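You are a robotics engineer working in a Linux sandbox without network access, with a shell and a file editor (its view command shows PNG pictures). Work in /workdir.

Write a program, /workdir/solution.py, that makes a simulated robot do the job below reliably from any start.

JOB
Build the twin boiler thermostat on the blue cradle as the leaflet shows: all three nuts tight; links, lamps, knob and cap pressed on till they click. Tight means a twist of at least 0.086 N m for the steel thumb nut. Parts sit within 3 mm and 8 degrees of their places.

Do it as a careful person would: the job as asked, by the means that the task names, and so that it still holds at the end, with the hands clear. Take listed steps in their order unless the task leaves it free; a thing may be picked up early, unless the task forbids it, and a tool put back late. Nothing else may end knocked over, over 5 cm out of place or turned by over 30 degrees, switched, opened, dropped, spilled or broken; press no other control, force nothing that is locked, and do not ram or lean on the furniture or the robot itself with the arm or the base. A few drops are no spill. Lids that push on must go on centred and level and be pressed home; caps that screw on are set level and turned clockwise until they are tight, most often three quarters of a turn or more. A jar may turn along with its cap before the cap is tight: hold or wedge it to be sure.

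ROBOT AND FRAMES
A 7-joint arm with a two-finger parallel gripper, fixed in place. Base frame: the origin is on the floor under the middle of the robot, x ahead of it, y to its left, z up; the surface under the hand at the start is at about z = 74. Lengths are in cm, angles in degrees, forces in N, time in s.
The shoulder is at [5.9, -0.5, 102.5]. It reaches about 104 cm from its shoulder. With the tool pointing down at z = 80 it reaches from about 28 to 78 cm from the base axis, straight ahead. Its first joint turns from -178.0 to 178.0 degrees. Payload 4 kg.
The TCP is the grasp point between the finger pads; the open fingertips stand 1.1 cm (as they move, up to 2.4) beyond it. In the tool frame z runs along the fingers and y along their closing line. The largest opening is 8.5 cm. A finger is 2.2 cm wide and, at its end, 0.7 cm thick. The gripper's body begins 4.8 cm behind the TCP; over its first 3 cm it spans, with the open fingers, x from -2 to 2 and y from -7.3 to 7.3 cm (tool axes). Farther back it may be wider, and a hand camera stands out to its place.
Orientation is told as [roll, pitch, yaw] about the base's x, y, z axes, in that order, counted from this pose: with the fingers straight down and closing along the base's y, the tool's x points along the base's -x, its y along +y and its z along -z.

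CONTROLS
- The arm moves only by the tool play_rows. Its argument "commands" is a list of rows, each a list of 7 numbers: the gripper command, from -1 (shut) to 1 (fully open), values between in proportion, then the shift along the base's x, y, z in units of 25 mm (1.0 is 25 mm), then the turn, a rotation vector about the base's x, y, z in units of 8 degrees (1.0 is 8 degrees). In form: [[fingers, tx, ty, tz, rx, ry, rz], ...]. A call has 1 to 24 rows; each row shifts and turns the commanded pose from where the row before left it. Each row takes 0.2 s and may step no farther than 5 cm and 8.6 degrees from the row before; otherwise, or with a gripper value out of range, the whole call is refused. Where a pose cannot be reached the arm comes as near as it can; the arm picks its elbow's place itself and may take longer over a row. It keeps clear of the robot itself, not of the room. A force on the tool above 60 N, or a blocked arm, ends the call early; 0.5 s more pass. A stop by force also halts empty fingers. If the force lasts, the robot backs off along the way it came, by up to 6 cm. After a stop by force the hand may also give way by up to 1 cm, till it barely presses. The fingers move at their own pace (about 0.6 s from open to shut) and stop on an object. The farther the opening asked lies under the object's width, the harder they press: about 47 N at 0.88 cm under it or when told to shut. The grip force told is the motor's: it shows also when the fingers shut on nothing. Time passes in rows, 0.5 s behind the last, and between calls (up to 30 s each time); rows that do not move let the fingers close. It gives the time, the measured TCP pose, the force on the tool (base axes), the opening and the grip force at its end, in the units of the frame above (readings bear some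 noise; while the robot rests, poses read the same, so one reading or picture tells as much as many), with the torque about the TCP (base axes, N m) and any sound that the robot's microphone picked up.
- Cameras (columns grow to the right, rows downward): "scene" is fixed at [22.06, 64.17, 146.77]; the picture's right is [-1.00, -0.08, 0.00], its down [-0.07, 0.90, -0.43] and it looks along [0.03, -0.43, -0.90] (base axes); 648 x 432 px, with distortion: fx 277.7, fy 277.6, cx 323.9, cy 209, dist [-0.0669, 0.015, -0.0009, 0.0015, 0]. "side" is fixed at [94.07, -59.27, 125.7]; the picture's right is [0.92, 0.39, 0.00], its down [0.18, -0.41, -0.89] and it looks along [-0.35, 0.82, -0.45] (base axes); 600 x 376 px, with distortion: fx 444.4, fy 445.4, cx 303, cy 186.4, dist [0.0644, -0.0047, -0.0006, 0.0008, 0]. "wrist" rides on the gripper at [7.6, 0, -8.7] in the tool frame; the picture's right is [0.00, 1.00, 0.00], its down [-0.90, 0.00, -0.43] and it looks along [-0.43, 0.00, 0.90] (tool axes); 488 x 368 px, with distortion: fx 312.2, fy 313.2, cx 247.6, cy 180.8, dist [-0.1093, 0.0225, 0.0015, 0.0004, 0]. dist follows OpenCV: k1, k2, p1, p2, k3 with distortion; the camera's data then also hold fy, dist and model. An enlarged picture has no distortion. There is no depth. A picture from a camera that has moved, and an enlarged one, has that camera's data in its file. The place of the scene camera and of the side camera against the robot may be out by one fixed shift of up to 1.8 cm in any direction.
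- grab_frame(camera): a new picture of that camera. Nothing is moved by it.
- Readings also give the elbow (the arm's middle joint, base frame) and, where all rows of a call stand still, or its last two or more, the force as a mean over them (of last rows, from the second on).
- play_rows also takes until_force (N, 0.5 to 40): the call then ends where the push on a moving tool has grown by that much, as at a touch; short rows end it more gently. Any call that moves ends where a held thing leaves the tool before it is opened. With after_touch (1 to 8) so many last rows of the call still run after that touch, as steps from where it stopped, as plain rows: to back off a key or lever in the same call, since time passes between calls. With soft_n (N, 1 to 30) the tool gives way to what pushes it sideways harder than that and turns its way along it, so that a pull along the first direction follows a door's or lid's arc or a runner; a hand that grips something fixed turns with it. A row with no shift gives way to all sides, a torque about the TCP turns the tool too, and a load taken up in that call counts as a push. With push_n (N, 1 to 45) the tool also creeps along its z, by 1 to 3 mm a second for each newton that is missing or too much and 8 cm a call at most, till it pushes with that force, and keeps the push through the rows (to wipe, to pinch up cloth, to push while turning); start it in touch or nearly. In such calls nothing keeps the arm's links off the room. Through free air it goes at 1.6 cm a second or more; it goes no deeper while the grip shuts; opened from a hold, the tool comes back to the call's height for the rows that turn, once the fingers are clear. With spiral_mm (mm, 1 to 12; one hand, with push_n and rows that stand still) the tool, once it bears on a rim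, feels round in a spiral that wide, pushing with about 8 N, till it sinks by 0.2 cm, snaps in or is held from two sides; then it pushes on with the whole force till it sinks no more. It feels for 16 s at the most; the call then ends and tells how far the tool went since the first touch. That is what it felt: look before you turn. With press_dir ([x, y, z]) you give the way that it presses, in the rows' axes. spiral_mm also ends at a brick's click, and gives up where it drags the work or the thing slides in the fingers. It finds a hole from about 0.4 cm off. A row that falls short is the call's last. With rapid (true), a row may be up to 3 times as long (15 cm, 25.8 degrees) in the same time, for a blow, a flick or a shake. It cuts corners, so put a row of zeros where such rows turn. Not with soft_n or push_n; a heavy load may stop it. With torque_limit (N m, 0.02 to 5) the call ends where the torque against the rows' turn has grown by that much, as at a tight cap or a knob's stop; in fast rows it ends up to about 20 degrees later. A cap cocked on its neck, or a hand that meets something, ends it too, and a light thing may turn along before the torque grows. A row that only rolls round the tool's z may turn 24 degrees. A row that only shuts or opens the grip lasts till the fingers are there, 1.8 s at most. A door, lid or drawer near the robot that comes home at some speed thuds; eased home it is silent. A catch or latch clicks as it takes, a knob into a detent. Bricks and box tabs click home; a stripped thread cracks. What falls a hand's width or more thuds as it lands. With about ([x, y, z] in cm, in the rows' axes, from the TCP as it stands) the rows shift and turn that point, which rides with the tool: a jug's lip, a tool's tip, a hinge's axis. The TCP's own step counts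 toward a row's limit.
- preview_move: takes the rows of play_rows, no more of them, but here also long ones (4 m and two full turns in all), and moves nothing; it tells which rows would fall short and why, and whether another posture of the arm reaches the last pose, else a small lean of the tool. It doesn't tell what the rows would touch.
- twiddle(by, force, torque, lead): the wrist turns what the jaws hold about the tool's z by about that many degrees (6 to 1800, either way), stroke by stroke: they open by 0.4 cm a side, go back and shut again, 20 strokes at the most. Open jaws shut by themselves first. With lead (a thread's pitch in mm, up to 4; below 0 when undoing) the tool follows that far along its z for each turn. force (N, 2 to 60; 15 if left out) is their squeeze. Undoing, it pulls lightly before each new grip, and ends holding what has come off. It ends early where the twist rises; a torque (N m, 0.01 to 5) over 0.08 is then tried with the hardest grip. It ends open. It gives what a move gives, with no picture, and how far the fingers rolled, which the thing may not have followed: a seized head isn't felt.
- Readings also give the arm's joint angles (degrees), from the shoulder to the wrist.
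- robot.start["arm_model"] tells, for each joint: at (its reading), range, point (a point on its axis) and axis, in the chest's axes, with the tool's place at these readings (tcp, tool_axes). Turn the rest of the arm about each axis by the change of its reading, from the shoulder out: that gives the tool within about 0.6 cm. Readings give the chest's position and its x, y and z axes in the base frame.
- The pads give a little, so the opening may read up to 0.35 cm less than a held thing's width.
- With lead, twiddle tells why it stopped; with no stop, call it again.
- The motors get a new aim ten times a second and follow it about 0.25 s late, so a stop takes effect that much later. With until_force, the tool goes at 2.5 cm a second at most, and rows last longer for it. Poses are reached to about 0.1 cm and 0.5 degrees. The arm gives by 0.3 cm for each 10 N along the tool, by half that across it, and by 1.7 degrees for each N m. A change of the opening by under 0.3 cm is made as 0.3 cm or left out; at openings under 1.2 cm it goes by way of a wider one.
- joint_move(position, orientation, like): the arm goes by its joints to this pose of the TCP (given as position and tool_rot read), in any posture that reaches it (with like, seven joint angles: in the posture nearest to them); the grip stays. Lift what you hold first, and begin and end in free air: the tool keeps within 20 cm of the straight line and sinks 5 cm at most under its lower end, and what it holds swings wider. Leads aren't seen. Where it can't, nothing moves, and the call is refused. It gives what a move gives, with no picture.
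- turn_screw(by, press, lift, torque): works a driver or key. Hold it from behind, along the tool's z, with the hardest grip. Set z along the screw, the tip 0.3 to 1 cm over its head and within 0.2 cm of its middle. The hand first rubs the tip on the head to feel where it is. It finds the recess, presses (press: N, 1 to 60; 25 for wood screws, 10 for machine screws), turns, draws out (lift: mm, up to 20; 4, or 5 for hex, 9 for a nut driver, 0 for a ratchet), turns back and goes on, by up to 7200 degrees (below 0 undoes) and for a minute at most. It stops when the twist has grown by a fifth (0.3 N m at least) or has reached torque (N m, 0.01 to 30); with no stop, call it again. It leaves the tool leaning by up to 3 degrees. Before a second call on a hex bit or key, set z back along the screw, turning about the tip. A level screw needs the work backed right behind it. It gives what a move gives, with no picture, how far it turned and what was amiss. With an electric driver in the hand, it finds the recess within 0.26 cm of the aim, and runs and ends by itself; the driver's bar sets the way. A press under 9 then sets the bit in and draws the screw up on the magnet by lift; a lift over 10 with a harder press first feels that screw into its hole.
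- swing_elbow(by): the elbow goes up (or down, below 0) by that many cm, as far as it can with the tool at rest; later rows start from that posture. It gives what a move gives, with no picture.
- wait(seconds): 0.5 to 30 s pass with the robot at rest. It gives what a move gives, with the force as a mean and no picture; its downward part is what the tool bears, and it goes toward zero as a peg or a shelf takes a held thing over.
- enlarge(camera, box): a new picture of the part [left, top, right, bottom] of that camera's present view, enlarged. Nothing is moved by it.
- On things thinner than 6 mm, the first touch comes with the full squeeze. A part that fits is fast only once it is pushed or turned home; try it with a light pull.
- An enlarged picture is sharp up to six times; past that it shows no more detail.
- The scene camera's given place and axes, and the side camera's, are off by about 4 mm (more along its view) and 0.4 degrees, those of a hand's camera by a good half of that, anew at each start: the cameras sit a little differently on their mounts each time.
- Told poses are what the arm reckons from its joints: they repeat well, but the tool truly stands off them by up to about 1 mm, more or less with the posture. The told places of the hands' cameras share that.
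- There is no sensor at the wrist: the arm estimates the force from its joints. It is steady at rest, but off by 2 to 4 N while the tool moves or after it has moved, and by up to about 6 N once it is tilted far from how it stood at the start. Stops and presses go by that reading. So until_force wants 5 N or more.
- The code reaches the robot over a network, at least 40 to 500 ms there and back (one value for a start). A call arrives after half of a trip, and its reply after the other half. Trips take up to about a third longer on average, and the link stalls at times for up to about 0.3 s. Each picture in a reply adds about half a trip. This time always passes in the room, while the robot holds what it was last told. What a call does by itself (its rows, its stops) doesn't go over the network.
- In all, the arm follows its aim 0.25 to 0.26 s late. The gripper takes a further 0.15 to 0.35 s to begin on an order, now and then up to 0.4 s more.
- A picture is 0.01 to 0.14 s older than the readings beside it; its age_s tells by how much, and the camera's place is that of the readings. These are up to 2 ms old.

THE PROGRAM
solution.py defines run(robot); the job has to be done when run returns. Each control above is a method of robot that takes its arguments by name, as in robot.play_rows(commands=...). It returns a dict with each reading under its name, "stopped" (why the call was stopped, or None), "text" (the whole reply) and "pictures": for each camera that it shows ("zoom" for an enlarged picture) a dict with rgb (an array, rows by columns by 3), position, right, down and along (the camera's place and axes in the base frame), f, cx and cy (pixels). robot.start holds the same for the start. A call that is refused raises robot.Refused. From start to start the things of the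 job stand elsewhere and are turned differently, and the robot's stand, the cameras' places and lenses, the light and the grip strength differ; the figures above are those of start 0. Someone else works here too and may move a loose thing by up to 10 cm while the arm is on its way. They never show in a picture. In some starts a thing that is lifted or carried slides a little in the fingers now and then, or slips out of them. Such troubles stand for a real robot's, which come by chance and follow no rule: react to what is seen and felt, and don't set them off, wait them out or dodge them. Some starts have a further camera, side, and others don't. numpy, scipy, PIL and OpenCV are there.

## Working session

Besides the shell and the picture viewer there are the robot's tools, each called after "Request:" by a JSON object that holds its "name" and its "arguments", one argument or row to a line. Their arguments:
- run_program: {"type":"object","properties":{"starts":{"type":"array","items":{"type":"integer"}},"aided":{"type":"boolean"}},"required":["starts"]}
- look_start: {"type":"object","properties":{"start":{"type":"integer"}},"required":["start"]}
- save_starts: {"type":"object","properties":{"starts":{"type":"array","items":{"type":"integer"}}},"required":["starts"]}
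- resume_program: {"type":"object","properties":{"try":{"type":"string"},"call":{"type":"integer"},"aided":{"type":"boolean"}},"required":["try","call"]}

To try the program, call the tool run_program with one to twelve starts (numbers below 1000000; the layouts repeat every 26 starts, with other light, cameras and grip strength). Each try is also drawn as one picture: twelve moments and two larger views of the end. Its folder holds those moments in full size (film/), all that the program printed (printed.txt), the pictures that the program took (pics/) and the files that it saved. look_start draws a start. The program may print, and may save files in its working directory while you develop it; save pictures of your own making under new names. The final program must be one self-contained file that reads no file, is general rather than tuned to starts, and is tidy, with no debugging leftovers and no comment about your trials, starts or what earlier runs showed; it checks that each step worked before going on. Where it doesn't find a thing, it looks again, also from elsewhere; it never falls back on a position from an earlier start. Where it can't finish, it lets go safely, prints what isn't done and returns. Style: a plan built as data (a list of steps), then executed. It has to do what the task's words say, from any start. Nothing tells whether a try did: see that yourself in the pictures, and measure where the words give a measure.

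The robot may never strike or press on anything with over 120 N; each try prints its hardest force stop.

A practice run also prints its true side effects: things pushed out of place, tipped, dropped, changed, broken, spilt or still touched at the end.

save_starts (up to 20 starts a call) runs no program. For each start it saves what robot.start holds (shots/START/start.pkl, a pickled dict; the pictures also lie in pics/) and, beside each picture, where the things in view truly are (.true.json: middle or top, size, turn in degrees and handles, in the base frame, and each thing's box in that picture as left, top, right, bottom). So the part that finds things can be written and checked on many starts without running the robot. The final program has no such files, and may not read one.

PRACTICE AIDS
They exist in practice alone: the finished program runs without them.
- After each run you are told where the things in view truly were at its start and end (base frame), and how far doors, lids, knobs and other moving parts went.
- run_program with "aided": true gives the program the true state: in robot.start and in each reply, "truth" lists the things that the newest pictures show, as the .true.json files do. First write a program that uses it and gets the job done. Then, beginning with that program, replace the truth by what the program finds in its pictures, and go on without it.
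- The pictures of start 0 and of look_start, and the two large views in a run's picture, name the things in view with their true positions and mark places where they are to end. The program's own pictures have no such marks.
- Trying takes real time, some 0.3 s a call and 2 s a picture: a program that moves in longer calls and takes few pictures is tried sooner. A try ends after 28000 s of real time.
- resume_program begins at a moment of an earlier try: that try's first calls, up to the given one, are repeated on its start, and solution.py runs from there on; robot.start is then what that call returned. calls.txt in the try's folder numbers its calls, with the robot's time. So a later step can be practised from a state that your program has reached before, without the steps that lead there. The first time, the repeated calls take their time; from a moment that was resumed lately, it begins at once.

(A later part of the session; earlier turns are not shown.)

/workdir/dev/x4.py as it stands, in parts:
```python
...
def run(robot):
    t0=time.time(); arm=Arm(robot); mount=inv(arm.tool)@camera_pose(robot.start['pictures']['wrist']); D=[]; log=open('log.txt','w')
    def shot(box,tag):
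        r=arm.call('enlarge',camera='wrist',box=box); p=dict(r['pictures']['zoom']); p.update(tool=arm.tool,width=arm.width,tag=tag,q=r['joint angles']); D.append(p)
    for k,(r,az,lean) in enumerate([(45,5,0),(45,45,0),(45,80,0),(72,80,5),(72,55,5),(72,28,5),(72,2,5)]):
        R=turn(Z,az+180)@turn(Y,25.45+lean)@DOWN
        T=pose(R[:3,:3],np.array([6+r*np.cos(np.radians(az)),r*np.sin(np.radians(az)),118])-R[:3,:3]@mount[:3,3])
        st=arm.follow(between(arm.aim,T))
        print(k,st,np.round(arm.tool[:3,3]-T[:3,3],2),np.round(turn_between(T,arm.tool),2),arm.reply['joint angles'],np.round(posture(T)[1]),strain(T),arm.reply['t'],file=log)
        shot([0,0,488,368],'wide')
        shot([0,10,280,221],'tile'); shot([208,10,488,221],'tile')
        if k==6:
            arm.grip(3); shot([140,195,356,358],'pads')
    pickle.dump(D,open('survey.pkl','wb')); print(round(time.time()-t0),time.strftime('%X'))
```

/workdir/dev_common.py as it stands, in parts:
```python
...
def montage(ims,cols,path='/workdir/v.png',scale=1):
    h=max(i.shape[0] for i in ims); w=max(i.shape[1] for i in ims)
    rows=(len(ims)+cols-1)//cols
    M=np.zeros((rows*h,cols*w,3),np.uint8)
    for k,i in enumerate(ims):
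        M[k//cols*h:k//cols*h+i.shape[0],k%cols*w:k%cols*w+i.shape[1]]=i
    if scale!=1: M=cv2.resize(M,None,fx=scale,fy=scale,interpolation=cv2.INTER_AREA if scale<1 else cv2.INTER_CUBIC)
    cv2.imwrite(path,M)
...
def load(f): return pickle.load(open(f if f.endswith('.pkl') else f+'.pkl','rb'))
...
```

Request:
{"name": "run_program", "arguments": {
  "starts": [0,1,2,3,4,5,6,7,8,9,10,11]
}}

```text
start 0: the program crashed; ended at 9 s after 3 calls; force stops 0; side effects: none; picture: runs/008_start0/film.png
truly, at the start (base frame, cm): back plate middle [29.0, 36.9, 77.7], turned 128.0 degrees; brass immersion sleeve middle [59.4, 25.0, 77.8], turned -51.0 degrees; brass immersion sleeve middle [33.6, 43.7, 77.0], turned -80.0 degrees; control thermostat middle [47.4, 21.1, 75.7], turned -171.0 degrees; safety limiter middle [67.5, 4.8, 76.1], turned 144.0 degrees; clamp bar middle [49.1, 62.2, 74.4], turned 39.0 degrees; terminal block middle [71.3, 8.1, 75.7], turned -44.0 degrees; cable gland middle [79.0, 0.7, 75.4], turned -44.0 degrees; terminal block middle [74.9, 4.6, 75.7], turned -44.0 degrees; cable gland middle [83.0, -3.1, 75.4], turned -44.0 degrees; housing hood middle [96.3, 16.9, 76.8], turned -55.0 degrees; link plug middle [67.3, 2.8, 75.1], turned -36.0 degrees; link plug middle [70.4, -0.1, 75.1], turned -44.0 degrees; steel thumb nut middle [64.6, -1.0, 74.9], turned -44.0 degrees; steel thumb nut middle [68.6, -4.8, 74.9], turned -44.0 degrees; steel thumb nut middle [72.6, -8.6, 74.9], turned -44.0 degrees
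truly, at the end (base frame, cm): back plate middle [29.0, 36.9, 77.7], turned 128.0 degrees; brass immersion sleeve middle [59.4, 25.0, 77.8], turned -51.0 degrees; brass immersion sleeve middle [33.6, 43.7, 77.0], turned -80.0 degrees; control thermostat middle [47.4, 21.1, 75.7], turned -171.0 degrees; safety limiter middle [67.5, 4.8, 76.1], turned 144.0 degrees; clamp bar middle [49.1, 62.2, 74.4], turned 39.0 degrees; terminal block middle [71.3, 8.1, 75.7], turned -44.0 degrees; cable gland middle [79.0, 0.7, 75.4], turned -44.0 degrees; terminal block middle [74.9, 4.6, 75.7], turned -44.0 degrees; cable gland middle [83.0, -3.1, 75.4], turned -44.0 degrees; housing hood middle [96.3, 16.9, 76.8], turned -55.0 degrees; link plug middle [67.3, 2.8, 75.1], turned -36.0 degrees; link plug middle [70.4, -0.1, 75.1], turned -44.0 degrees; steel thumb nut middle [64.6, -1.0, 74.9], turned -44.0 degrees; steel thumb nut middle [68.6, -4.8, 74.9], turned -44.0 degrees; steel thumb nut middle [72.6, -8.6, 74.9], turned -44.0 degrees
Traceback (most recent call last):
  File "solution.py", line 303, in run
    shot([0,0,488,368],'wide')
    ~~~~^^^^^^^^^^^^^^^^^^^^^^
  File "solution.py", line 297, in shot
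    r=arm.call('enlarge',camera='wrist',box=box); p=dict(r['pictures']['zoom']); p.update(tool=arm.tool,width=arm.width,tag=tag,q=r['joint angles']); D.append(p)
                                                                                               ^^^^^^^^
  File "solution.py", line 251, in tool
    return tool_pose(self.reply)
  File "solution.py", line 206, in tool_pose
    return pose(Rotation.from_euler("xyz", reply["tool_rot"], degrees=True).as_matrix(), reply["position"]) @ DOWN
                                           ~~~~~^^^^^^^^^^^^
KeyError: 'tool_rot'

start 1: the program crashed; ended at 8 s after 3 calls; force stops 0; side effects: none; picture: runs/008_start1/film.png
truly, at the start (base frame, cm): back plate middle [40.5, 29.9, 77.7], turned 116.0 degrees; brass immersion sleeve middle [35.2, 61.2, 77.0], turned -157.0 degrees; brass immersion sleeve middle [28.7, 65.9, 77.0], turned -48.0 degrees; control thermostat middle [37.8, 43.8, 75.7], turned 122.0 degrees; safety limiter middle [41.2, 17.9, 76.1], turned 39.0 degrees; clamp bar middle [29.0, 54.8, 74.4], turned 139.0 degrees; terminal block middle [67.7, 8.6, 75.7], turned -42.0 degrees; cable gland middle [75.7, 1.4, 75.4], turned -42.0 degrees; terminal block middle [71.4, 5.2, 75.7], turned -42.0 degrees; cable gland middle [79.7, -2.3, 75.4], turned -42.0 degrees; housing hood middle [85.4, 20.3, 76.8], turned 57.0 degrees; link plug middle [63.4, 3.7, 75.1], turned -42.0 degrees; link plug middle [67.1, 0.4, 75.1], turned -42.0 degrees; steel thumb nut middle [61.3, -0.8, 74.9], turned -42.0 degrees; steel thumb nut middle [65.4, -4.4, 74.9], turned -42.0 degrees; steel thumb nut middle [69.5, -8.1, 74.9], turned -42.0 degrees
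truly, at the end (base frame, cm): back plate middle [40.5, 29.9, 77.7], turned 116.0 degrees; brass immersion sleeve middle [35.2, 61.2, 77.0], turned -157.0 degrees; brass immersion sleeve middle [28.7, 65.9, 77.0], turned -48.0 degrees; control thermostat middle [37.8, 43.8, 75.7], turned 122.0 degrees; safety limiter middle [41.2, 17.9, 76.1], turned 39.0 degrees; clamp bar middle [29.0, 54.8, 74.4], turned 139.0 degrees; terminal block middle [67.7, 8.6, 75.7], turned -42.0 degrees; cable gland middle [75.7, 1.4, 75.4], turned -42.0 degrees; terminal block middle [71.4, 5.2, 75.7], turned -42.0 degrees; cable gland middle [79.7, -2.3, 75.4], turned -42.0 degrees; housing hood middle [85.4, 20.3, 76.8], turned 57.0 degrees; link plug middle [63.4, 3.7, 75.1], turned -42.0 degrees; link plug middle [67.1, 0.4, 75.1], turned -42.0 degrees; steel thumb nut middle [61.3, -0.8, 74.9], turned -42.0 degrees; steel thumb nut middle [65.4, -4.4, 74.9], turned -42.0 degrees; steel thumb nut middle [69.5, -8.1, 74.9], turned -42.0 degrees
Traceback (most recent call last):
  File "solution.py", line 303, in run
    shot([0,0,488,368],'wide')
    ~~~~^^^^^^^^^^^^^^^^^^^^^^
  File "solution.py", line 297, in shot
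    r=arm.call('enlarge',camera='wrist',box=box); p=dict(r['pictures']['zoom']); p.update(tool=arm.tool,width=arm.width,tag=tag,q=r['joint angles']); D.append(p)
                                                                                               ^^^^^^^^
  File "solution.py", line 251, in tool
    return tool_pose(self.reply)
  File "solution.py", line 206, in tool_pose
    return pose(Rotation.from_euler("xyz", reply["tool_rot"], degrees=True).as_matrix(), reply["position"]) @ DOWN
                                           ~~~~~^^^^^^^^^^^^
KeyError: 'tool_rot'

start 2: the program crashed; ended at 10 s after 3 calls; force stops 0; side effects: none; picture: runs/008_start2/film.png
truly, at the start (base frame, cm): back plate middle [18.1, 42.8, 77.7], turned -3.0 degrees; brass immersion sleeve middle [7.2, 71.6, 77.0], turned 71.0 degrees; brass immersion sleeve middle [33.6, 20.7, 77.0], turned -66.0 degrees; control thermostat middle [46.4, 40.2, 75.7], turned 80.0 degrees; safety limiter middle [44.5, 48.3, 76.1], turned -164.0 degrees; clamp bar middle [4.2, 53.8, 74.4], turned 149.0 degrees; terminal block middle [51.7, 20.4, 75.7], turned -45.0 degrees; cable gland middle [59.2, 12.9, 75.4], turned -45.0 degrees; terminal block middle [55.2, 16.9, 75.7], turned -45.0 degrees; cable gland middle [63.1, 9.0, 75.4], turned -45.0 degrees; housing hood middle [65.5, 21.0, 76.8], turned -45.0 degrees; link plug middle [47.1, 15.8, 75.1], turned -45.0 degrees; link plug middle [50.6, 12.3, 75.1], turned -45.0 degrees; steel thumb nut middle [44.8, 11.4, 74.9], turned -45.0 degrees; steel thumb nut middle [48.7, 7.6, 74.9], turned -45.0 degrees; steel thumb nut middle [52.6, 3.7, 74.9], turned -45.0 degrees
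truly, at the end (base frame, cm): back plate middle [18.1, 42.8, 77.7], turned -3.0 degrees; brass immersion sleeve middle [7.2, 71.6, 77.0], turned 71.0 degrees; brass immersion sleeve middle [33.6, 20.7, 77.0], turned -66.0 degrees; control thermostat middle [46.4, 40.2, 75.7], turned 80.0 degrees; safety limiter middle [44.5, 48.3, 76.1], turned -164.0 degrees; clamp bar middle [4.2, 53.8, 74.4], turned 149.0 degrees; terminal block middle [51.7, 20.4, 75.7], turned -45.0 degrees; cable gland middle [59.2, 12.9, 75.4], turned -45.0 degrees; terminal block middle [55.2, 16.9, 75.7], turned -45.0 degrees; cable gland middle [63.1, 9.0, 75.4], turned -45.0 degrees; housing hood middle [65.5, 21.0, 76.8], turned -45.0 degrees; link plug middle [47.1, 15.8, 75.1], turned -45.0 degrees; link plug middle [50.6, 12.3, 75.1], turned -45.0 degrees; steel thumb nut middle [44.8, 11.4, 74.9], turned -45.0 degrees; steel thumb nut middle [48.7, 7.6, 74.9], turned -45.0 degrees; steel thumb nut middle [52.6, 3.7, 74.9], turned -45.0 degrees
Traceback (most recent call last):
  File "solution.py", line 303, in run
    shot([0,0,488,368],'wide')
    ~~~~^^^^^^^^^^^^^^^^^^^^^^
  File "solution.py", line 297, in shot
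    r=arm.call('enlarge',camera='wrist',box=box); p=dict(r['pictures']['zoom']); p.update(tool=arm.tool,width=arm.width,tag=tag,q=r['joint angles']); D.append(p)
                                                                                               ^^^^^^^^
  File "solution.py", line 251, in tool
    return tool_pose(self.reply)
  File "solution.py", line 206, in tool_pose
    return pose(Rotation.from_euler("xyz", reply["tool_rot"], degrees=True).as_matrix(), reply["position"]) @ DOWN
                                           ~~~~~^^^^^^^^^^^^
KeyError: 'tool_rot'

start 3: the program crashed; ended at 8 s after 3 calls; force stops 0; side effects: none; picture: runs/008_start3/film.png
truly, at the start (base frame, cm): back plate middle [12.0, 56.0, 77.7], turned -52.0 degrees; brass immersion sleeve middle [45.1, 36.8, 77.8], turned -58.0 degrees; brass immersion sleeve middle [34.4, 36.8, 77.0], turned -177.0 degrees; control thermostat middle [57.2, 47.4, 76.1], turned 46.0 degrees; safety limiter middle [52.6, 48.3, 75.7], turned 143.0 degrees; clamp bar middle [45.9, 52.2, 74.4], turned 82.0 degrees; terminal block middle [54.4, 23.9, 75.7], turned -50.0 degrees; cable gland middle [61.3, 15.6, 75.4], turned -50.0 degrees; terminal block middle [57.6, 20.0, 75.7], turned -50.0 degrees; cable gland middle [64.8, 11.4, 75.4], turned -50.0 degrees; housing hood middle [81.9, 26.7, 76.8], turned 27.0 degrees; link plug middle [49.4, 19.7, 75.1], turned -50.0 degrees; link plug middle [52.6, 15.9, 75.1], turned -50.0 degrees; steel thumb nut middle [46.8, 15.6, 74.9], turned -50.0 degrees; steel thumb nut middle [50.3, 11.3, 74.9], turned -50.0 degrees; steel thumb nut middle [53.8, 7.1, 74.9], turned -50.0 degrees
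truly, at the end (base frame, cm): back plate middle [12.0, 56.0, 77.7], turned -52.0 degrees; brass immersion sleeve middle [45.1, 36.8, 77.8], turned -58.0 degrees; brass immersion sleeve middle [34.4, 36.8, 77.0], turned -177.0 degrees; control thermostat middle [57.2, 47.4, 76.1], turned 46.0 degrees; safety limiter middle [52.6, 48.3, 75.7], turned 143.0 degrees; clamp bar middle [45.9, 52.2, 74.4], turned 82.0 degrees; terminal block middle [54.4, 23.9, 75.7], turned -50.0 degrees; cable gland middle [61.3, 15.6, 75.4], turned -50.0 degrees; terminal block middle [57.6, 20.0, 75.7], turned -50.0 degrees; cable gland middle [64.8, 11.4, 75.4], turned -50.0 degrees; housing hood middle [81.9, 26.7, 76.8], turned 27.0 degrees; link plug middle [49.4, 19.7, 75.1], turned -50.0 degrees; link plug middle [52.6, 15.9, 75.1], turned -50.0 degrees; steel thumb nut middle [46.8, 15.6, 74.9], turned -50.0 degrees; steel thumb nut middle [50.3, 11.3, 74.9], turned -50.0 degrees; steel thumb nut middle [53.8, 7.1, 74.9], turned -50.0 degrees
Traceback (most recent call last):
  File "solution.py", line 303, in run
    shot([0,0,488,368],'wide')
    ~~~~^^^^^^^^^^^^^^^^^^^^^^
  File "solution.py", line 297, in shot
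    r=arm.call('enlarge',camera='wrist',box=box); p=dict(r['pictures']['zoom']); p.update(tool=arm.tool,width=arm.width,tag=tag,q=r['joint angles']); D.append(p)
                                                                                               ^^^^^^^^
  File "solution.py", line 251, in tool
    return tool_pose(self.reply)
  File "solution.py", line 206, in tool_pose
    return pose(Rotation.from_euler("xyz", reply["tool_rot"], degrees=True).as_matrix(), reply["position"]) @ DOWN
                                           ~~~~~^^^^^^^^^^^^
KeyError: 'tool_rot'

start 4: the program crashed; ended at 9 s after 3 calls; force stops 0; side effects: none; picture: runs/008_start4/film.png
truly, at the start (base frame, cm): back plate middle [24.5, 53.8, 77.7], turned -49.0 degrees; brass immersion sleeve middle [64.3, 51.2, 77.0], turned 117.0 degrees; brass immersion sleeve middle [49.5, 48.1, 77.8], turned 33.0 degrees; control thermostat middle [18.0, 72.2, 75.7], turned -22.0 degrees; safety limiter middle [42.5, 43.4, 76.1], turned -79.0 degrees; clamp bar middle [26.2, 65.8, 74.4], turned -72.0 degrees; terminal block middle [65.1, 29.2, 75.7], turned -45.0 degrees; cable gland middle [72.8, 21.7, 75.4], turned -45.0 degrees; terminal block middle [68.7, 25.7, 75.7], turned -45.0 degrees; cable gland middle [76.7, 17.8, 75.4], turned -45.0 degrees; housing hood middle [74.3, 37.1, 76.8], turned 146.0 degrees; link plug middle [60.6, 24.6, 75.1], turned -45.0 degrees; link plug middle [64.1, 21.0, 75.1], turned -45.0 degrees; steel thumb nut middle [58.3, 20.2, 74.9], turned -45.0 degrees; steel thumb nut middle [62.3, 16.3, 74.9], turned -45.0 degrees; steel thumb nut middle [66.2, 12.4, 74.9], turned -45.0 degrees
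truly, at the end (base frame, cm): back plate middle [24.5, 53.8, 77.7], turned -49.0 degrees; brass immersion sleeve middle [64.3, 51.2, 77.0], turned 117.0 degrees; brass immersion sleeve middle [49.5, 48.1, 77.8], turned 33.0 degrees; control thermostat middle [18.0, 72.2, 75.7], turned -22.0 degrees; safety limiter middle [42.5, 43.4, 76.1], turned -79.0 degrees; clamp bar middle [26.2, 65.8, 74.4], turned -72.0 degrees; terminal block middle [65.1, 29.2, 75.7], turned -45.0 degrees; cable gland middle [72.8, 21.7, 75.4], turned -45.0 degrees; terminal block middle [68.7, 25.7, 75.7], turned -45.0 degrees; cable gland middle [76.7, 17.8, 75.4], turned -45.0 degrees; housing hood middle [74.3, 37.1, 76.8], turned 146.0 degrees; link plug middle [60.6, 24.6, 75.1], turned -45.0 degrees; link plug middle [64.1, 21.0, 75.1], turned -45.0 degrees; steel thumb nut middle [58.3, 20.2, 74.9], turned -45.0 degrees; steel thumb nut middle [62.3, 16.3, 74.9], turned -45.0 degrees; steel thumb nut middle [66.2, 12.4, 74.9], turned -45.0 degrees
Traceback (most recent call last):
  File "solution.py", line 303, in run
    shot([0,0,488,368],'wide')
    ~~~~^^^^^^^^^^^^^^^^^^^^^^
  File "solution.py", line 297, in shot
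    r=arm.call('enlarge',camera='wrist',box=box); p=dict(r['pictures']['zoom']); p.update(tool=arm.tool,width=arm.width,tag=tag,q=r['joint angles']); D.append(p)
                                                                                               ^^^^^^^^
  File "solution.py", line 251, in tool
    return tool_pose(self.reply)
  File "solution.py", line 206, in tool_pose
    return pose(Rotation.from_euler("xyz", reply["tool_rot"], degrees=True).as_matrix(), reply["position"]) @ DOWN
                                           ~~~~~^^^^^^^^^^^^
KeyError: 'tool_rot'

start 5: the program crashed; ended at 6 s after 2 calls; force stops 0; side effects: none; picture: runs/008_start5/film.png
truly, at the start (base frame, cm): back plate middle [17.1, 59.4, 77.7], turned -44.0 degrees; brass immersion sleeve middle [23.6, 63.4, 77.0], turned -90.0 degrees; control thermostat middle [36.6, 43.3, 76.1], turned -85.0 degrees; safety limiter middle [49.2, 79.0, 75.7], turned -86.0 degrees; clamp bar middle [32.7, 81.8, 74.4], turned -174.0 degrees; terminal block middle [62.9, 24.0, 75.7], turned -36.0 degrees; cable gland middle [71.6, 17.6, 75.4], turned -36.0 degrees; terminal block middle [67.0, 21.0, 75.7], turned -36.0 degrees; cable gland middle [76.0, 14.4, 75.4], turned -36.0 degrees; housing hood middle [56.1, 49.4, 76.8], turned 118.0 degrees; link plug middle [59.1, 18.8, 75.1], turned -36.0 degrees; link plug middle [63.1, 15.8, 75.1], turned -36.0 degrees; steel thumb nut middle [57.5, 14.1, 74.9], turned -36.0 degrees; steel thumb nut middle [61.9, 10.8, 74.9], turned -36.0 degrees; steel thumb nut middle [66.4, 7.6, 74.9], turned -36.0 degrees; setting knob middle [69.2, 12.2, 75.3], turned -36.0 degrees
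truly, at the end (base frame, cm): back plate middle [17.1, 59.4, 77.7], turned -44.0 degrees; brass immersion sleeve middle [23.6, 63.4, 77.0], turned -90.0 degrees; control thermostat middle [36.6, 43.3, 76.1], turned -85.0 degrees; safety limiter middle [49.2, 79.0, 75.7], turned -86.0 degrees; clamp bar middle [32.7, 81.8, 74.4], turned -174.0 degrees; terminal block middle [62.9, 24.0, 75.7], turned -36.0 degrees; cable gland middle [71.6, 17.6, 75.4], turned -36.0 degrees; terminal block middle [67.0, 21.0, 75.7], turned -36.0 degrees; cable gland middle [76.0, 14.4, 75.4], turned -36.0 degrees; housing hood middle [56.1, 49.4, 76.8], turned 118.0 degrees; link plug middle [59.1, 18.8, 75.1], turned -36.0 degrees; link plug middle [63.1, 15.8, 75.1], turned -36.0 degrees; steel thumb nut middle [57.5, 14.1, 74.9], turned -36.0 degrees; steel thumb nut middle [61.9, 10.8, 74.9], turned -36.0 degrees; steel thumb nut middle [66.4, 7.6, 74.9], turned -36.0 degrees; setting knob middle [69.2, 12.2, 75.3], turned -36.0 degrees
Traceback (most recent call last):
  File "solution.py", line 303, in run
    shot([0,0,488,368],'wide')
    ~~~~^^^^^^^^^^^^^^^^^^^^^^
  File "solution.py", line 297, in shot
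    r=arm.call('enlarge',camera='wrist',box=box); p=dict(r['pictures']['zoom']); p.update(tool=arm.tool,width=arm.width,tag=tag,q=r['joint angles']); D.append(p)
                                                                                               ^^^^^^^^
  File "solution.py", line 251, in tool
    return tool_pose(self.reply)
  File "solution.py", line 206, in tool_pose
    return pose(Rotation.from_euler("xyz", reply["tool_rot"], degrees=True).as_matrix(), reply["position"]) @ DOWN
                                           ~~~~~^^^^^^^^^^^^
KeyError: 'tool_rot'

start 6: the program crashed; ended at 10 s after 3 calls; force stops 0; side effects: none; picture: runs/008_start6/film.png
truly, at the start (base frame, cm): back plate middle [24.0, 37.5, 77.7], turned 154.0 degrees; brass immersion sleeve middle [37.7, 22.7, 77.0], turned 114.0 degrees; brass immersion sleeve middle [16.7, 53.7, 77.0], turned -160.0 degrees; control thermostat middle [59.5, 33.4, 75.7], turned -88.0 degrees; safety limiter middle [28.5, 21.6, 76.1], turned 8.0 degrees; clamp bar middle [37.0, 63.9, 74.4], turned -103.0 degrees; terminal block middle [65.1, 4.8, 75.7], turned -51.0 degrees; cable gland middle [71.9, -3.5, 75.4], turned -51.0 degrees; terminal block middle [68.3, 0.9, 75.7], turned -51.0 degrees; cable gland middle [75.4, -7.7, 75.4], turned -51.0 degrees; housing hood middle [85.7, 10.3, 76.8], turned -154.0 degrees; link plug middle [60.1, 0.7, 75.1], turned -51.0 degrees; link plug middle [63.3, -3.2, 75.1], turned -51.0 degrees; steel thumb nut middle [57.4, -3.4, 74.9], turned -51.0 degrees; steel thumb nut middle [60.9, -7.7, 74.9], turned -51.0 degrees; steel thumb nut middle [64.4, -12.0, 74.9], turned -51.0 degrees
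truly, at the end (base frame, cm): back plate middle [24.0, 37.5, 77.7], turned 154.0 degrees; brass immersion sleeve middle [37.7, 22.7, 77.0], turned 114.0 degrees; brass immersion sleeve middle [16.7, 53.7, 77.0], turned -160.0 degrees; control thermostat middle [59.5, 33.4, 75.7], turned -88.0 degrees; safety limiter middle [28.5, 21.6, 76.1], turned 8.0 degrees; clamp bar middle [37.0, 63.9, 74.4], turned -103.0 degrees; terminal block middle [65.1, 4.8, 75.7], turned -51.0 degrees; cable gland middle [71.9, -3.5, 75.4], turned -51.0 degrees; terminal block middle [68.3, 0.9, 75.7], turned -51.0 degrees; cable gland middle [75.4, -7.7, 75.4], turned -51.0 degrees; housing hood middle [85.7, 10.3, 76.8], turned -154.0 degrees; link plug middle [60.1, 0.7, 75.1], turned -51.0 degrees; link plug middle [63.3, -3.2, 75.1], turned -51.0 degrees; steel thumb nut middle [57.4, -3.4, 74.9], turned -51.0 degrees; steel thumb nut middle [60.9, -7.7, 74.9], turned -51.0 degrees; steel thumb nut middle [64.4, -12.0, 74.9], turned -51.0 degrees
Traceback (most recent call last):
  File "solution.py", line 303, in run
    shot([0,0,488,368],'wide')
    ~~~~^^^^^^^^^^^^^^^^^^^^^^
  File "solution.py", line 297, in shot
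    r=arm.call('enlarge',camera='wrist',box=box); p=dict(r['pictures']['zoom']); p.update(tool=arm.tool,width=arm.width,tag=tag,q=r['joint angles']); D.append(p)
                                                                                               ^^^^^^^^
  File "solution.py", line 251, in tool
    return tool_pose(self.reply)
  File "solution.py", line 206, in tool_pose
    return pose(Rotation.from_euler("xyz", reply["tool_rot"], degrees=True).as_matrix(), reply["position"]) @ DOWN
                                           ~~~~~^^^^^^^^^^^^
KeyError: 'tool_rot'

start 7: the program crashed; ended at 11 s after 3 calls; force stops 0; side effects: none; picture: runs/008_start7/film.png
truly, at the start (base frame, cm): back plate middle [20.1, 56.7, 77.7], turned 30.0 degrees; brass immersion sleeve middle [52.2, 57.6, 77.0], turned 104.0 degrees; brass immersion sleeve middle [39.0, 37.1, 77.0], turned 62.0 degrees; control thermostat middle [22.3, 51.2, 76.1], turned 43.0 degrees; safety limiter middle [55.7, 37.2, 76.5], turned 53.0 degrees; clamp bar middle [57.6, 52.5, 74.4], turned 146.0 degrees; terminal block middle [61.9, 22.6, 75.7], turned -47.0 degrees; cable gland middle [69.1, 14.8, 75.4], turned -47.0 degrees; terminal block middle [65.3, 19.0, 75.7], turned -47.0 degrees; cable gland middle [72.9, 10.7, 75.4], turned -47.0 degrees; housing hood middle [75.0, 31.7, 76.8], turned -18.0 degrees; link plug middle [57.1, 18.2, 75.1], turned -47.0 degrees; link plug middle [60.5, 14.5, 75.1], turned -47.0 degrees; steel thumb nut middle [54.7, 13.9, 74.9], turned -47.0 degrees; steel thumb nut middle [58.4, 9.9, 74.9], turned -47.0 degrees; steel thumb nut middle [62.1, 5.8, 74.9], turned -47.0 degrees
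truly, at the end (base frame, cm): back plate middle [20.1, 56.7, 77.7], turned 30.0 degrees; brass immersion sleeve middle [52.2, 57.6, 77.0], turned 104.0 degrees; brass immersion sleeve middle [39.0, 37.1, 77.0], turned 62.0 degrees; control thermostat middle [22.3, 51.2, 76.1], turned 43.0 degrees; safety limiter middle [55.7, 37.2, 76.5], turned 53.0 degrees; clamp bar middle [57.6, 52.5, 74.4], turned 146.0 degrees; terminal block middle [61.9, 22.6, 75.7], turned -47.0 degrees; cable gland middle [69.1, 14.8, 75.4], turned -47.0 degrees; terminal block middle [65.3, 19.0, 75.7], turned -47.0 degrees; cable gland middle [72.9, 10.7, 75.4], turned -47.0 degrees; housing hood middle [75.0, 31.7, 76.8], turned -18.0 degrees; link plug middle [57.1, 18.2, 75.1], turned -47.0 degrees; link plug middle [60.5, 14.5, 75.1], turned -47.0 degrees; steel thumb nut middle [54.7, 13.9, 74.9], turned -47.0 degrees; steel thumb nut middle [58.4, 9.9, 74.9], turned -47.0 degrees; steel thumb nut middle [62.1, 5.8, 74.9], turned -47.0 degrees
Traceback (most recent call last):
  File "solution.py", line 303, in run
    shot([0,0,488,368],'wide')
    ~~~~^^^^^^^^^^^^^^^^^^^^^^
  File "solution.py", line 297, in shot
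    r=arm.call('enlarge',camera='wrist',box=box); p=dict(r['pictures']['zoom']); p.update(tool=arm.tool,width=arm.width,tag=tag,q=r['joint angles']); D.append(p)
                                                                                               ^^^^^^^^
  File "solution.py", line 251, in tool
    return tool_pose(self.reply)
  File "solution.py", line 206, in tool_pose
    return pose(Rotation.from_euler("xyz", reply["tool_rot"], degrees=True).as_matrix(), reply["position"]) @ DOWN
                                           ~~~~~^^^^^^^^^^^^
KeyError: 'tool_rot'

start 8: the program crashed; ended at 9 s after 3 calls; force stops 0; side effects: none; picture: runs/008_start8/film.png
truly, at the start (base frame, cm): back plate middle [30.5, 49.0, 77.7], turned 158.0 degrees; brass immersion sleeve middle [56.2, 55.0, 77.0], turned 39.0 degrees; brass immersion sleeve middle [48.7, 72.8, 77.0], turned -30.0 degrees; control thermostat middle [42.8, 55.3, 80.7], turned 179.0 degrees; safety limiter middle [52.6, 33.0, 76.1], turned -123.0 degrees; clamp bar middle [18.8, 64.2, 74.4], turned -74.0 degrees; terminal block middle [69.6, 29.5, 75.7], turned -59.0 degrees; cable gland middle [75.2, 20.3, 75.4], turned -59.0 degrees; terminal block middle [72.2, 25.2, 75.7], turned -59.0 degrees; cable gland middle [78.0, 15.6, 75.4], turned -59.0 degrees; housing hood middle [75.9, 39.2, 76.8], turned 139.0 degrees; link plug middle [64.1, 26.1, 75.1], turned -59.0 degrees; link plug middle [66.7, 21.8, 75.1], turned -59.0 degrees; steel thumb nut middle [60.8, 22.4, 74.9], turned -59.0 degrees; steel thumb nut middle [63.7, 17.7, 74.9], turned -59.0 degrees; steel thumb nut middle [66.5, 13.0, 74.9], turned -59.0 degrees
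truly, at the end (base frame, cm): back plate middle [30.5, 49.0, 77.7], turned 158.0 degrees; brass immersion sleeve middle [56.2, 55.0, 77.0], turned 39.0 degrees; brass immersion sleeve middle [48.7, 72.8, 77.0], turned -30.0 degrees; control thermostat middle [42.8, 55.3, 80.7], turned 179.0 degrees; safety limiter middle [52.6, 33.0, 76.1], turned -123.0 degrees; clamp bar middle [18.8, 64.2, 74.4], turned -74.0 degrees; terminal block middle [69.6, 29.5, 75.7], turned -59.0 degrees; cable gland middle [75.2, 20.3, 75.4], turned -59.0 degrees; terminal block middle [72.2, 25.2, 75.7], turned -59.0 degrees; cable gland middle [78.0, 15.6, 75.4], turned -59.0 degrees; housing hood middle [75.9, 39.2, 76.8], turned 139.0 degrees; link plug middle [64.1, 26.1, 75.1], turned -59.0 degrees; link plug middle [66.7, 21.8, 75.1], turned -59.0 degrees; steel thumb nut middle [60.8, 22.4, 74.9], turned -59.0 degrees; steel thumb nut middle [63.7, 17.7, 74.9], turned -59.0 degrees; steel thumb nut middle [66.5, 13.0, 74.9], turned -59.0 degrees
Traceback (most recent call last):
  File "solution.py", line 303, in run
    shot([0,0,488,368],'wide')
    ~~~~^^^^^^^^^^^^^^^^^^^^^^
  File "solution.py", line 297, in shot
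    r=arm.call('enlarge',camera='wrist',box=box); p=dict(r['pictures']['zoom']); p.update(tool=arm.tool,width=arm.width,tag=tag,q=r['joint angles']); D.append(p)
                                                                                               ^^^^^^^^
  File "solution.py", line 251, in tool
    return tool_pose(self.reply)
  File "solution.py", line 206, in tool_pose
    return pose(Rotation.from_euler("xyz", reply["tool_rot"], degrees=True).as_matrix(), reply["position"]) @ DOWN
                                           ~~~~~^^^^^^^^^^^^
KeyError: 'tool_rot'

start 9: the program crashed; ended at 10 s after 3 calls; force stops 0; side effects: none; picture: runs/008_start9/film.png
truly, at the start (base frame, cm): back plate middle [29.3, 40.0, 77.7], turned 144.0 degrees; brass immersion sleeve middle [41.5, 41.0, 77.0], turned 149.0 degrees; brass immersion sleeve middle [68.7, 39.3, 74.7], turned 159.0 degrees; control thermostat middle [61.8, 31.3, 76.9], turned 0.0 degrees; safety limiter middle [21.3, 70.4, 75.7], turned 16.0 degrees; clamp bar middle [31.4, 52.5, 74.4], turned 161.0 degrees; terminal block middle [70.2, 14.0, 75.7], turned -51.0 degrees; cable gland middle [77.0, 5.7, 75.4], turned -51.0 degrees; terminal block middle [73.4, 10.2, 75.7], turned -51.0 degrees; cable gland middle [80.4, 1.5, 75.4], turned -51.0 degrees; housing hood middle [88.6, 17.5, 76.8], turned 140.0 degrees; link plug middle [65.2, 9.9, 75.1], turned -51.0 degrees; link plug middle [68.3, 6.1, 75.1], turned -51.0 degrees; steel thumb nut middle [62.5, 5.8, 74.9], turned -51.0 degrees; steel thumb nut middle [65.9, 1.5, 74.9], turned -51.0 degrees; steel thumb nut middle [69.4, -2.7, 74.9], turned -51.0 degrees
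truly, at the end (base frame, cm): back plate middle [29.3, 40.0, 77.7], turned 144.0 degrees; brass immersion sleeve middle [41.5, 41.0, 77.0], turned 149.0 degrees; brass immersion sleeve middle [68.7, 39.3, 74.7], turned 159.0 degrees; control thermostat middle [61.8, 31.3, 76.9], turned 0.0 degrees; safety limiter middle [21.3, 70.4, 75.7], turned 16.0 degrees; clamp bar middle [31.4, 52.5, 74.4], turned 161.0 degrees; terminal block middle [70.2, 14.0, 75.7], turned -51.0 degrees; cable gland middle [77.0, 5.7, 75.4], turned -51.0 degrees; terminal block middle [73.4, 10.2, 75.7], turned -51.0 degrees; cable gland middle [80.4, 1.5, 75.4], turned -51.0 degrees; housing hood middle [88.6, 17.5, 76.8], turned 140.0 degrees; link plug middle [65.2, 9.9, 75.1], turned -51.0 degrees; link plug middle [68.3, 6.1, 75.1], turned -51.0 degrees; steel thumb nut middle [62.5, 5.8, 74.9], turned -51.0 degrees; steel thumb nut middle [65.9, 1.5, 74.9], turned -51.0 degrees; steel thumb nut middle [69.4, -2.7, 74.9], turned -51.0 degrees
Traceback (most recent call last):
  File "solution.py", line 303, in run
    shot([0,0,488,368],'wide')
    ~~~~^^^^^^^^^^^^^^^^^^^^^^
  File "solution.py", line 297, in shot
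    r=arm.call('enlarge',camera='wrist',box=box); p=dict(r['pictures']['zoom']); p.update(tool=arm.tool,width=arm.width,tag=tag,q=r['joint angles']); D.append(p)
                                                                                               ^^^^^^^^
  File "solution.py", line 251, in tool
    return tool_pose(self.reply)
  File "solution.py", line 206, in tool_pose
    return pose(Rotation.from_euler("xyz", reply["tool_rot"], degrees=True).as_matrix(), reply["position"]) @ DOWN
                                           ~~~~~^^^^^^^^^^^^
KeyError: 'tool_rot'

start 10: the program crashed; ended at 9 s after 3 calls; force stops 0; side effects: none; picture: runs/008_start10/film.png
truly, at the start (base frame, cm): back plate middle [29.7, 31.2, 77.7], turned -161.0 degrees; brass immersion sleeve middle [38.5, 19.1, 77.0], turned 121.0 degrees; brass immersion sleeve middle [49.7, 23.9, 77.8], turned -8.0 degrees; control thermostat middle [56.3, 53.6, 75.7], turned 51.0 degrees; safety limiter middle [23.9, 64.0, 76.1], turned 20.0 degrees; clamp bar middle [57.0, 33.2, 74.4], turned 80.0 degrees; terminal block middle [61.0, 8.5, 75.7], turned -41.0 degrees; cable gland middle [69.1, 1.5, 75.4], turned -41.0 degrees; terminal block middle [64.8, 5.3, 75.7], turned -41.0 degrees; cable gland middle [73.2, -2.1, 75.4], turned -41.0 degrees; housing hood middle [84.7, 5.3, 76.8], turned -58.0 degrees; link plug middle [56.7, 3.6, 75.1], turned -41.0 degrees; link plug middle [60.5, 0.4, 75.1], turned -41.0 degrees; steel thumb nut middle [54.8, -0.9, 74.9], turned -41.0 degrees; steel thumb nut middle [58.9, -4.5, 74.9], turned -41.0 degrees; steel thumb nut middle [63.0, -8.1, 74.9], turned -41.0 degrees
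truly, at the end (base frame, cm): back plate middle [29.7, 31.2, 77.7], turned -161.0 degrees; brass immersion sleeve middle [38.5, 19.1, 77.0], turned 121.0 degrees; brass immersion sleeve middle [49.7, 23.9, 77.8], turned -8.0 degrees; control thermostat middle [56.3, 53.6, 75.7], turned 51.0 degrees; safety limiter middle [23.9, 64.0, 76.1], turned 20.0 degrees; clamp bar middle [57.0, 33.2, 74.4], turned 80.0 degrees; terminal block middle [61.0, 8.5, 75.7], turned -41.0 degrees; cable gland middle [69.1, 1.5, 75.4], turned -41.0 degrees; terminal block middle [64.8, 5.3, 75.7], turned -41.0 degrees; cable gland middle [73.2, -2.1, 75.4], turned -41.0 degrees; housing hood middle [84.7, 5.3, 76.8], turned -58.0 degrees; link plug middle [56.7, 3.6, 75.1], turned -41.0 degrees; link plug middle [60.5, 0.4, 75.1], turned -41.0 degrees; steel thumb nut middle [54.8, -0.9, 74.9], turned -41.0 degrees; steel thumb nut middle [58.9, -4.5, 74.9], turned -41.0 degrees; steel thumb nut middle [63.0, -8.1, 74.9], turned -41.0 degrees
Traceback (most recent call last):
  File "solution.py", line 303, in run
    shot([0,0,488,368],'wide')
    ~~~~^^^^^^^^^^^^^^^^^^^^^^
  File "solution.py", line 297, in shot
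    r=arm.call('enlarge',camera='wrist',box=box); p=dict(r['pictures']['zoom']); p.update(tool=arm.tool,width=arm.width,tag=tag,q=r['joint angles']); D.append(p)
                                                                                               ^^^^^^^^
  File "solution.py", line 251, in tool
    return tool_pose(self.reply)
  File "solution.py", line 206, in tool_pose
    return pose(Rotation.from_euler("xyz", reply["tool_rot"], degrees=True).as_matrix(), reply["position"]) @ DOWN
                                           ~~~~~^^^^^^^^^^^^
KeyError: 'tool_rot'

start 11: the program crashed; ended at 11 s after 3 calls; force stops 0; side effects: none; picture: runs/008_start11/film.png
truly, at the start (base frame, cm): back plate middle [29.4, 30.6, 77.7], turned -48.0 degrees; brass immersion sleeve middle [40.2, 22.2, 77.0], turned 28.0 degrees; brass immersion sleeve middle [56.6, 23.7, 77.8], turned -3.0 degrees; control thermostat middle [38.5, 73.5, 75.7], turned -121.0 degrees; safety limiter middle [55.3, 40.2, 76.1], turned 78.0 degrees; clamp bar middle [46.6, 24.4, 74.4], turned 134.0 degrees; terminal block middle [65.4, 12.5, 75.7], turned -44.0 degrees; cable gland middle [73.1, 5.0, 75.4], turned -44.0 degrees; terminal block middle [69.0, 9.0, 75.7], turned -44.0 degrees; cable gland middle [77.1, 1.2, 75.4], turned -44.0 degrees; housing hood middle [69.0, 27.1, 76.8], turned 123.0 degrees; link plug middle [60.9, 7.8, 75.1], turned -44.0 degrees; link plug middle [64.5, 4.3, 75.1], turned -44.0 degrees; steel thumb nut middle [58.7, 3.4, 74.9], turned -44.0 degrees; steel thumb nut middle [62.7, -0.5, 74.9], turned -44.0 degrees; steel thumb nut middle [66.6, -4.3, 74.9], turned -44.0 degrees
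truly, at the end (base frame, cm): back plate middle [29.4, 30.6, 77.7], turned -48.0 degrees; brass immersion sleeve middle [40.2, 22.2, 77.0], turned 28.0 degrees; brass immersion sleeve middle [56.6, 23.7, 77.8], turned -3.0 degrees; control thermostat middle [38.5, 73.5, 75.7], turned -121.0 degrees; safety limiter middle [55.3, 40.2, 76.1], turned 78.0 degrees; clamp bar middle [46.6, 24.4, 74.4], turned 134.0 degrees; terminal block middle [65.4, 12.5, 75.7], turned -44.0 degrees; cable gland middle [73.1, 5.0, 75.4], turned -44.0 degrees; terminal block middle [69.0, 9.0, 75.7], turned -44.0 degrees; cable gland middle [77.1, 1.2, 75.4], turned -44.0 degrees; housing hood middle [69.0, 27.1, 76.8], turned 123.0 degrees; link plug middle [60.9, 7.8, 75.1], turned -44.0 degrees; link plug middle [64.5, 4.3, 75.1], turned -44.0 degrees; steel thumb nut middle [58.7, 3.4, 74.9], turned -44.0 degrees; steel thumb nut middle [62.7, -0.5, 74.9], turned -44.0 degrees; steel thumb nut middle [66.6, -4.3, 74.9], turned -44.0 degrees
Traceback (most recent call last):
  File "solution.py", line 303, in run
    shot([0,0,488,368],'wide')
    ~~~~^^^^^^^^^^^^^^^^^^^^^^
  File "solution.py", line 297, in shot
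    r=arm.call('enlarge',camera='wrist',box=box); p=dict(r['pictures']['zoom']); p.update(tool=arm.tool,width=arm.width,tag=tag,q=r['joint angles']); D.append(p)
                                                                                               ^^^^^^^^
  File "solution.py", line 251, in tool
    return tool_pose(self.reply)
  File "solution.py", line 206, in tool_pose
    return pose(Rotation.from_euler("xyz", reply["tool_rot"], degrees=True).as_matrix(), reply["position"]) @ DOWN
                                           ~~~~~^^^^^^^^^^^^
KeyError: 'tool_rot'
```

Request:
{"name": "run_program", "arguments": {
  "starts": [0]
}}

```text
start 0: the program ran to its end; ended at 30 s after 31 calls; force stops 0; side effects: none; picture: runs/009_start0/film.png
truly, at the start (base frame, cm): back plate middle [29.0, 36.9, 77.7], turned 128.0 degrees; brass immersion sleeve middle [59.4, 25.0, 77.8], turned -51.0 degrees; brass immersion sleeve middle [33.6, 43.7, 77.0], turned -80.0 degrees; control thermostat middle [47.4, 21.1, 75.7], turned -171.0 degrees; safety limiter middle [67.5, 4.8, 76.1], turned 144.0 degrees; clamp bar middle [49.1, 62.2, 74.4], turned 39.0 degrees; terminal block middle [71.3, 8.1, 75.7], turned -44.0 degrees; cable gland middle [79.0, 0.7, 75.4], turned -44.0 degrees; terminal block middle [74.9, 4.6, 75.7], turned -44.0 degrees; cable gland middle [83.0, -3.1, 75.4], turned -44.0 degrees; housing hood middle [96.3, 16.9, 76.8], turned -55.0 degrees; link plug middle [67.3, 2.8, 75.1], turned -36.0 degrees; link plug middle [70.4, -0.1, 75.1], turned -44.0 degrees; steel thumb nut middle [64.6, -1.0, 74.9], turned -44.0 degrees; steel thumb nut middle [68.6, -4.8, 74.9], turned -44.0 degrees; steel thumb nut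 middle [72.6, -8.6, 74.9], turned -44.0 degrees
truly, at the end (base frame, cm): back plate middle [29.0, 36.9, 77.7], turned 128.0 degrees; brass immersion sleeve middle [59.4, 25.0, 77.8], turned -51.0 degrees; brass immersion sleeve middle [33.6, 43.7, 77.0], turned -80.0 degrees; control thermostat middle [47.4, 21.1, 75.7], turned -171.0 degrees; safety limiter middle [67.5, 4.8, 76.1], turned 144.0 degrees; clamp bar middle [49.1, 62.2, 74.4], turned 39.0 degrees; terminal block middle [71.3, 8.1, 75.7], turned -44.0 degrees; cable gland middle [79.0, 0.7, 75.4], turned -44.0 degrees; terminal block middle [74.9, 4.6, 75.7], turned -44.0 degrees; cable gland middle [83.0, -3.1, 75.4], turned -44.0 degrees; housing hood middle [96.3, 16.9, 76.8], turned -55.0 degrees; link plug middle [67.3, 2.8, 75.1], turned -36.0 degrees; link plug middle [70.4, -0.1, 75.1], turned -44.0 degrees; steel thumb nut middle [64.6, -1.0, 74.9], turned -44.0 degrees; steel thumb nut middle [68.6, -4.8, 74.9], turned -44.0 degrees; steel thumb nut middle [72.6, -8.6, 74.9], turned -44.0 degrees
24 19:41:26
```

```bash
cd /workdir; cat runs/009_start0/log.txt; for d in runs/008_start*; do stat -c '%y' $d/solution.py $d/printed.txt | cut -c12-21 | tr '\n' ' '; echo; done | sort; cat > t.py <<'E'
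from dev_common import *
D=load('runs/009_start0/survey'); print({k:v for k,v in D[0].items() if k!='rgb'}); print({k:v for k,v in D[1].items() if k in('f','cx','cy','text')})
montage([p['rgb'][...,::-1] for p in D if p['tag']!='tile'],4)
E
python3 t.py
```

```text
0 None [-0.04  0.03  0.05] [ 0.12 -0.34 -0.06] [-14.8, -1.5, -18.9, 109.5, -1.2, 46.1, 1.3] [  5. 108.  -0.  46.   0.] 0.0 8.4
1 None [-0.05  0.03  0.01] [-0.23 -0.16 -0.13] [6.2, -0.8, -38.0, 108.7, -0.7, 46.5, 1.0] [ 45. 108.  -0.  46.   0.] 0.0 11.3
2 None [-0.01  0.03  0.  ] [ 0.03 -0.1  -0.14] [24.2, -0.6, -54.3, 108.5, -1.3, 46.4, 1.9] [ 80. 108.  -0.  46.   0.] 0.0 14.0
3 None [ 0.02  0.06 -0.06] [-0.19 -0.23  0.05] [60.8, 39.1, -40.6, 63.1, 34.3, 56.9, -19.6] [80. 98. -0. 52.  0.] 0.0 16.9
4 None [-0.03  0.04  0.05] [ 0.35  0.07 -0.05] [36.6, 38.1, -37.6, 63.7, 31.1, 55.3, -18.1] [55. 98. -0. 52.  0.] 0.0 19.7
5 None [ 0.02 -0.01 -0.02] [0.25 0.08 0.05] [11.9, 37.0, -32.1, 63.8, 26.2, 54.3, -15.3] [28. 98. -0. 52.  0.] 0.0 22.9
6 None [ 0.04  0.07 -0.03] [ 0.09 -0.05  0.25] [-11.3, 35.9, -26.2, 63.9, 21.3, 53.3, -12.3] [ 2. 98. -0. 52.  0.] 0.0 27.6
19:39:54.5 19:40:00.8 
19:39:54.7 19:40:01.2 
19:39:54.9 19:40:01.1 
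19:39:55.0 19:40:01.7 
19:40:07.8 19:40:13.5 
19:40:08.4 19:40:14.4 
19:40:08.6 19:40:13.7 
19:40:09.5 19:40:16.4 
19:40:19.9 19:40:24.6 
19:40:20.1 19:40:25.8 
19:40:21.5 19:40:27.5 
19:40:22.3 19:40:26.0 
{'position': array([ 50.78,   3.97, 118.07]), 'right': array([ 8.700e-02, -9.962e-01, -6.000e-04]), 'down': array([-0.9962, -0.087 , -0.0039]), 'along': array([ 3.8e-03,  9.0e-04, -1.0e+00]), 'f': 281.4, 'cx': 248.2, 'cy': 183.8, 'age_s': 0.046, 'tool': array([[ 8.97028373e-01,  8.61736380e-02,  4.33490718e-01,
         4.77800000e+01],
       [ 7.69024593e-02, -9.96278894e-01,  3.89149944e-02,
         3.71000000e+00],
       [ 4.35231099e-01, -1.57135189e-03, -9.00317400e-01,
         1.06860000e+02],
       [ 0.00000000e+00,  0.00000000e+00,  0.00000000e+00,
         1.00000000e+00]]), 'width': 8.51, 'tag': 'wide', 'q': [-14.8, -1.5, -18.9, 109.5, -1.2, 46.1, 1.3], 'text': '0.90 times; it has an f, cx and cy of its own', 'keys': ['stopped', 'text', '0.90 times; it has an f, cx and cy of its own', 'pictures']}
{'f': 494.3, 'cx': 434.8, 'cy': 302.2, 'text': '1.58 times; it has an f, cx and cy of its own'}
```

View /workdir/v.png

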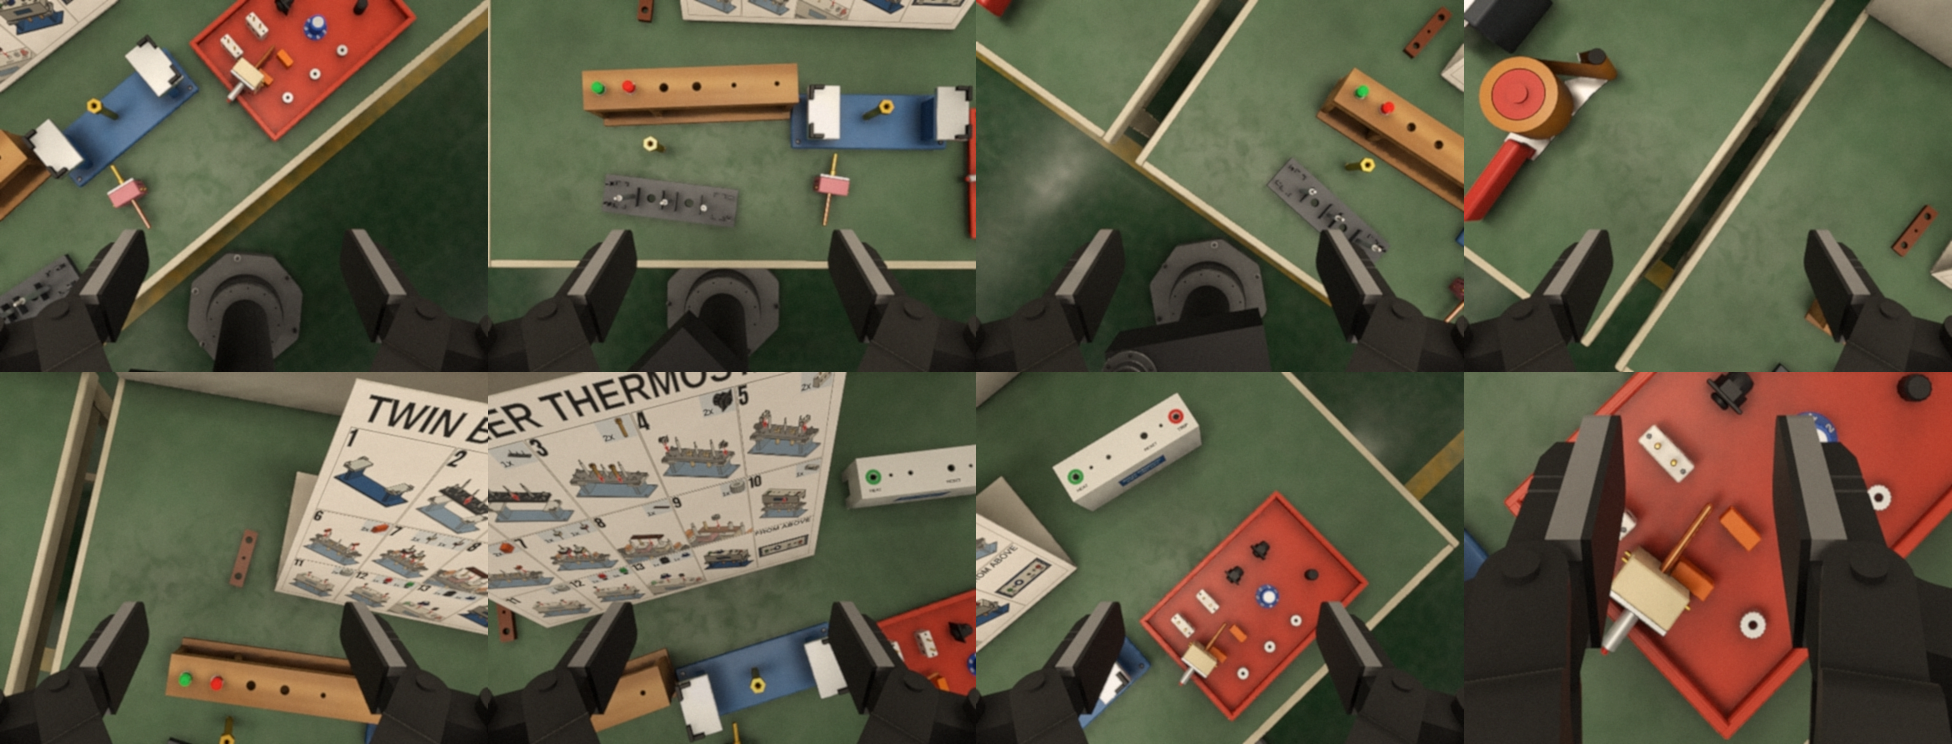

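```bash
cd /workdir
sed -i "s/\[(45,5,0),(45,45,0),(45,80,0),/[(55,8,-10),(55,42,-10),(55,76,-10),/" dev/x4.py
sed -i "s/^        print(k,st,/        if abs(arm.reply['joint angles'][2])>12: arm.call('swing_elbow',by=20); print(arm.reply['text'][:300].replace('\\\\n',' '),file=log)\n        print(k,st,/" dev/x4.py; cat src/a_geometry.py src/d_arm.py dev/x4.py > solution.py; python3 -c "import solution"; grep -n swing dev/x4.py
```

```text
18:        if abs(arm.reply['joint angles'][2])>12: arm.call('swing_elbow',by=20); print(arm.reply['text'][:300].replace('\n',' '),file=log)
```

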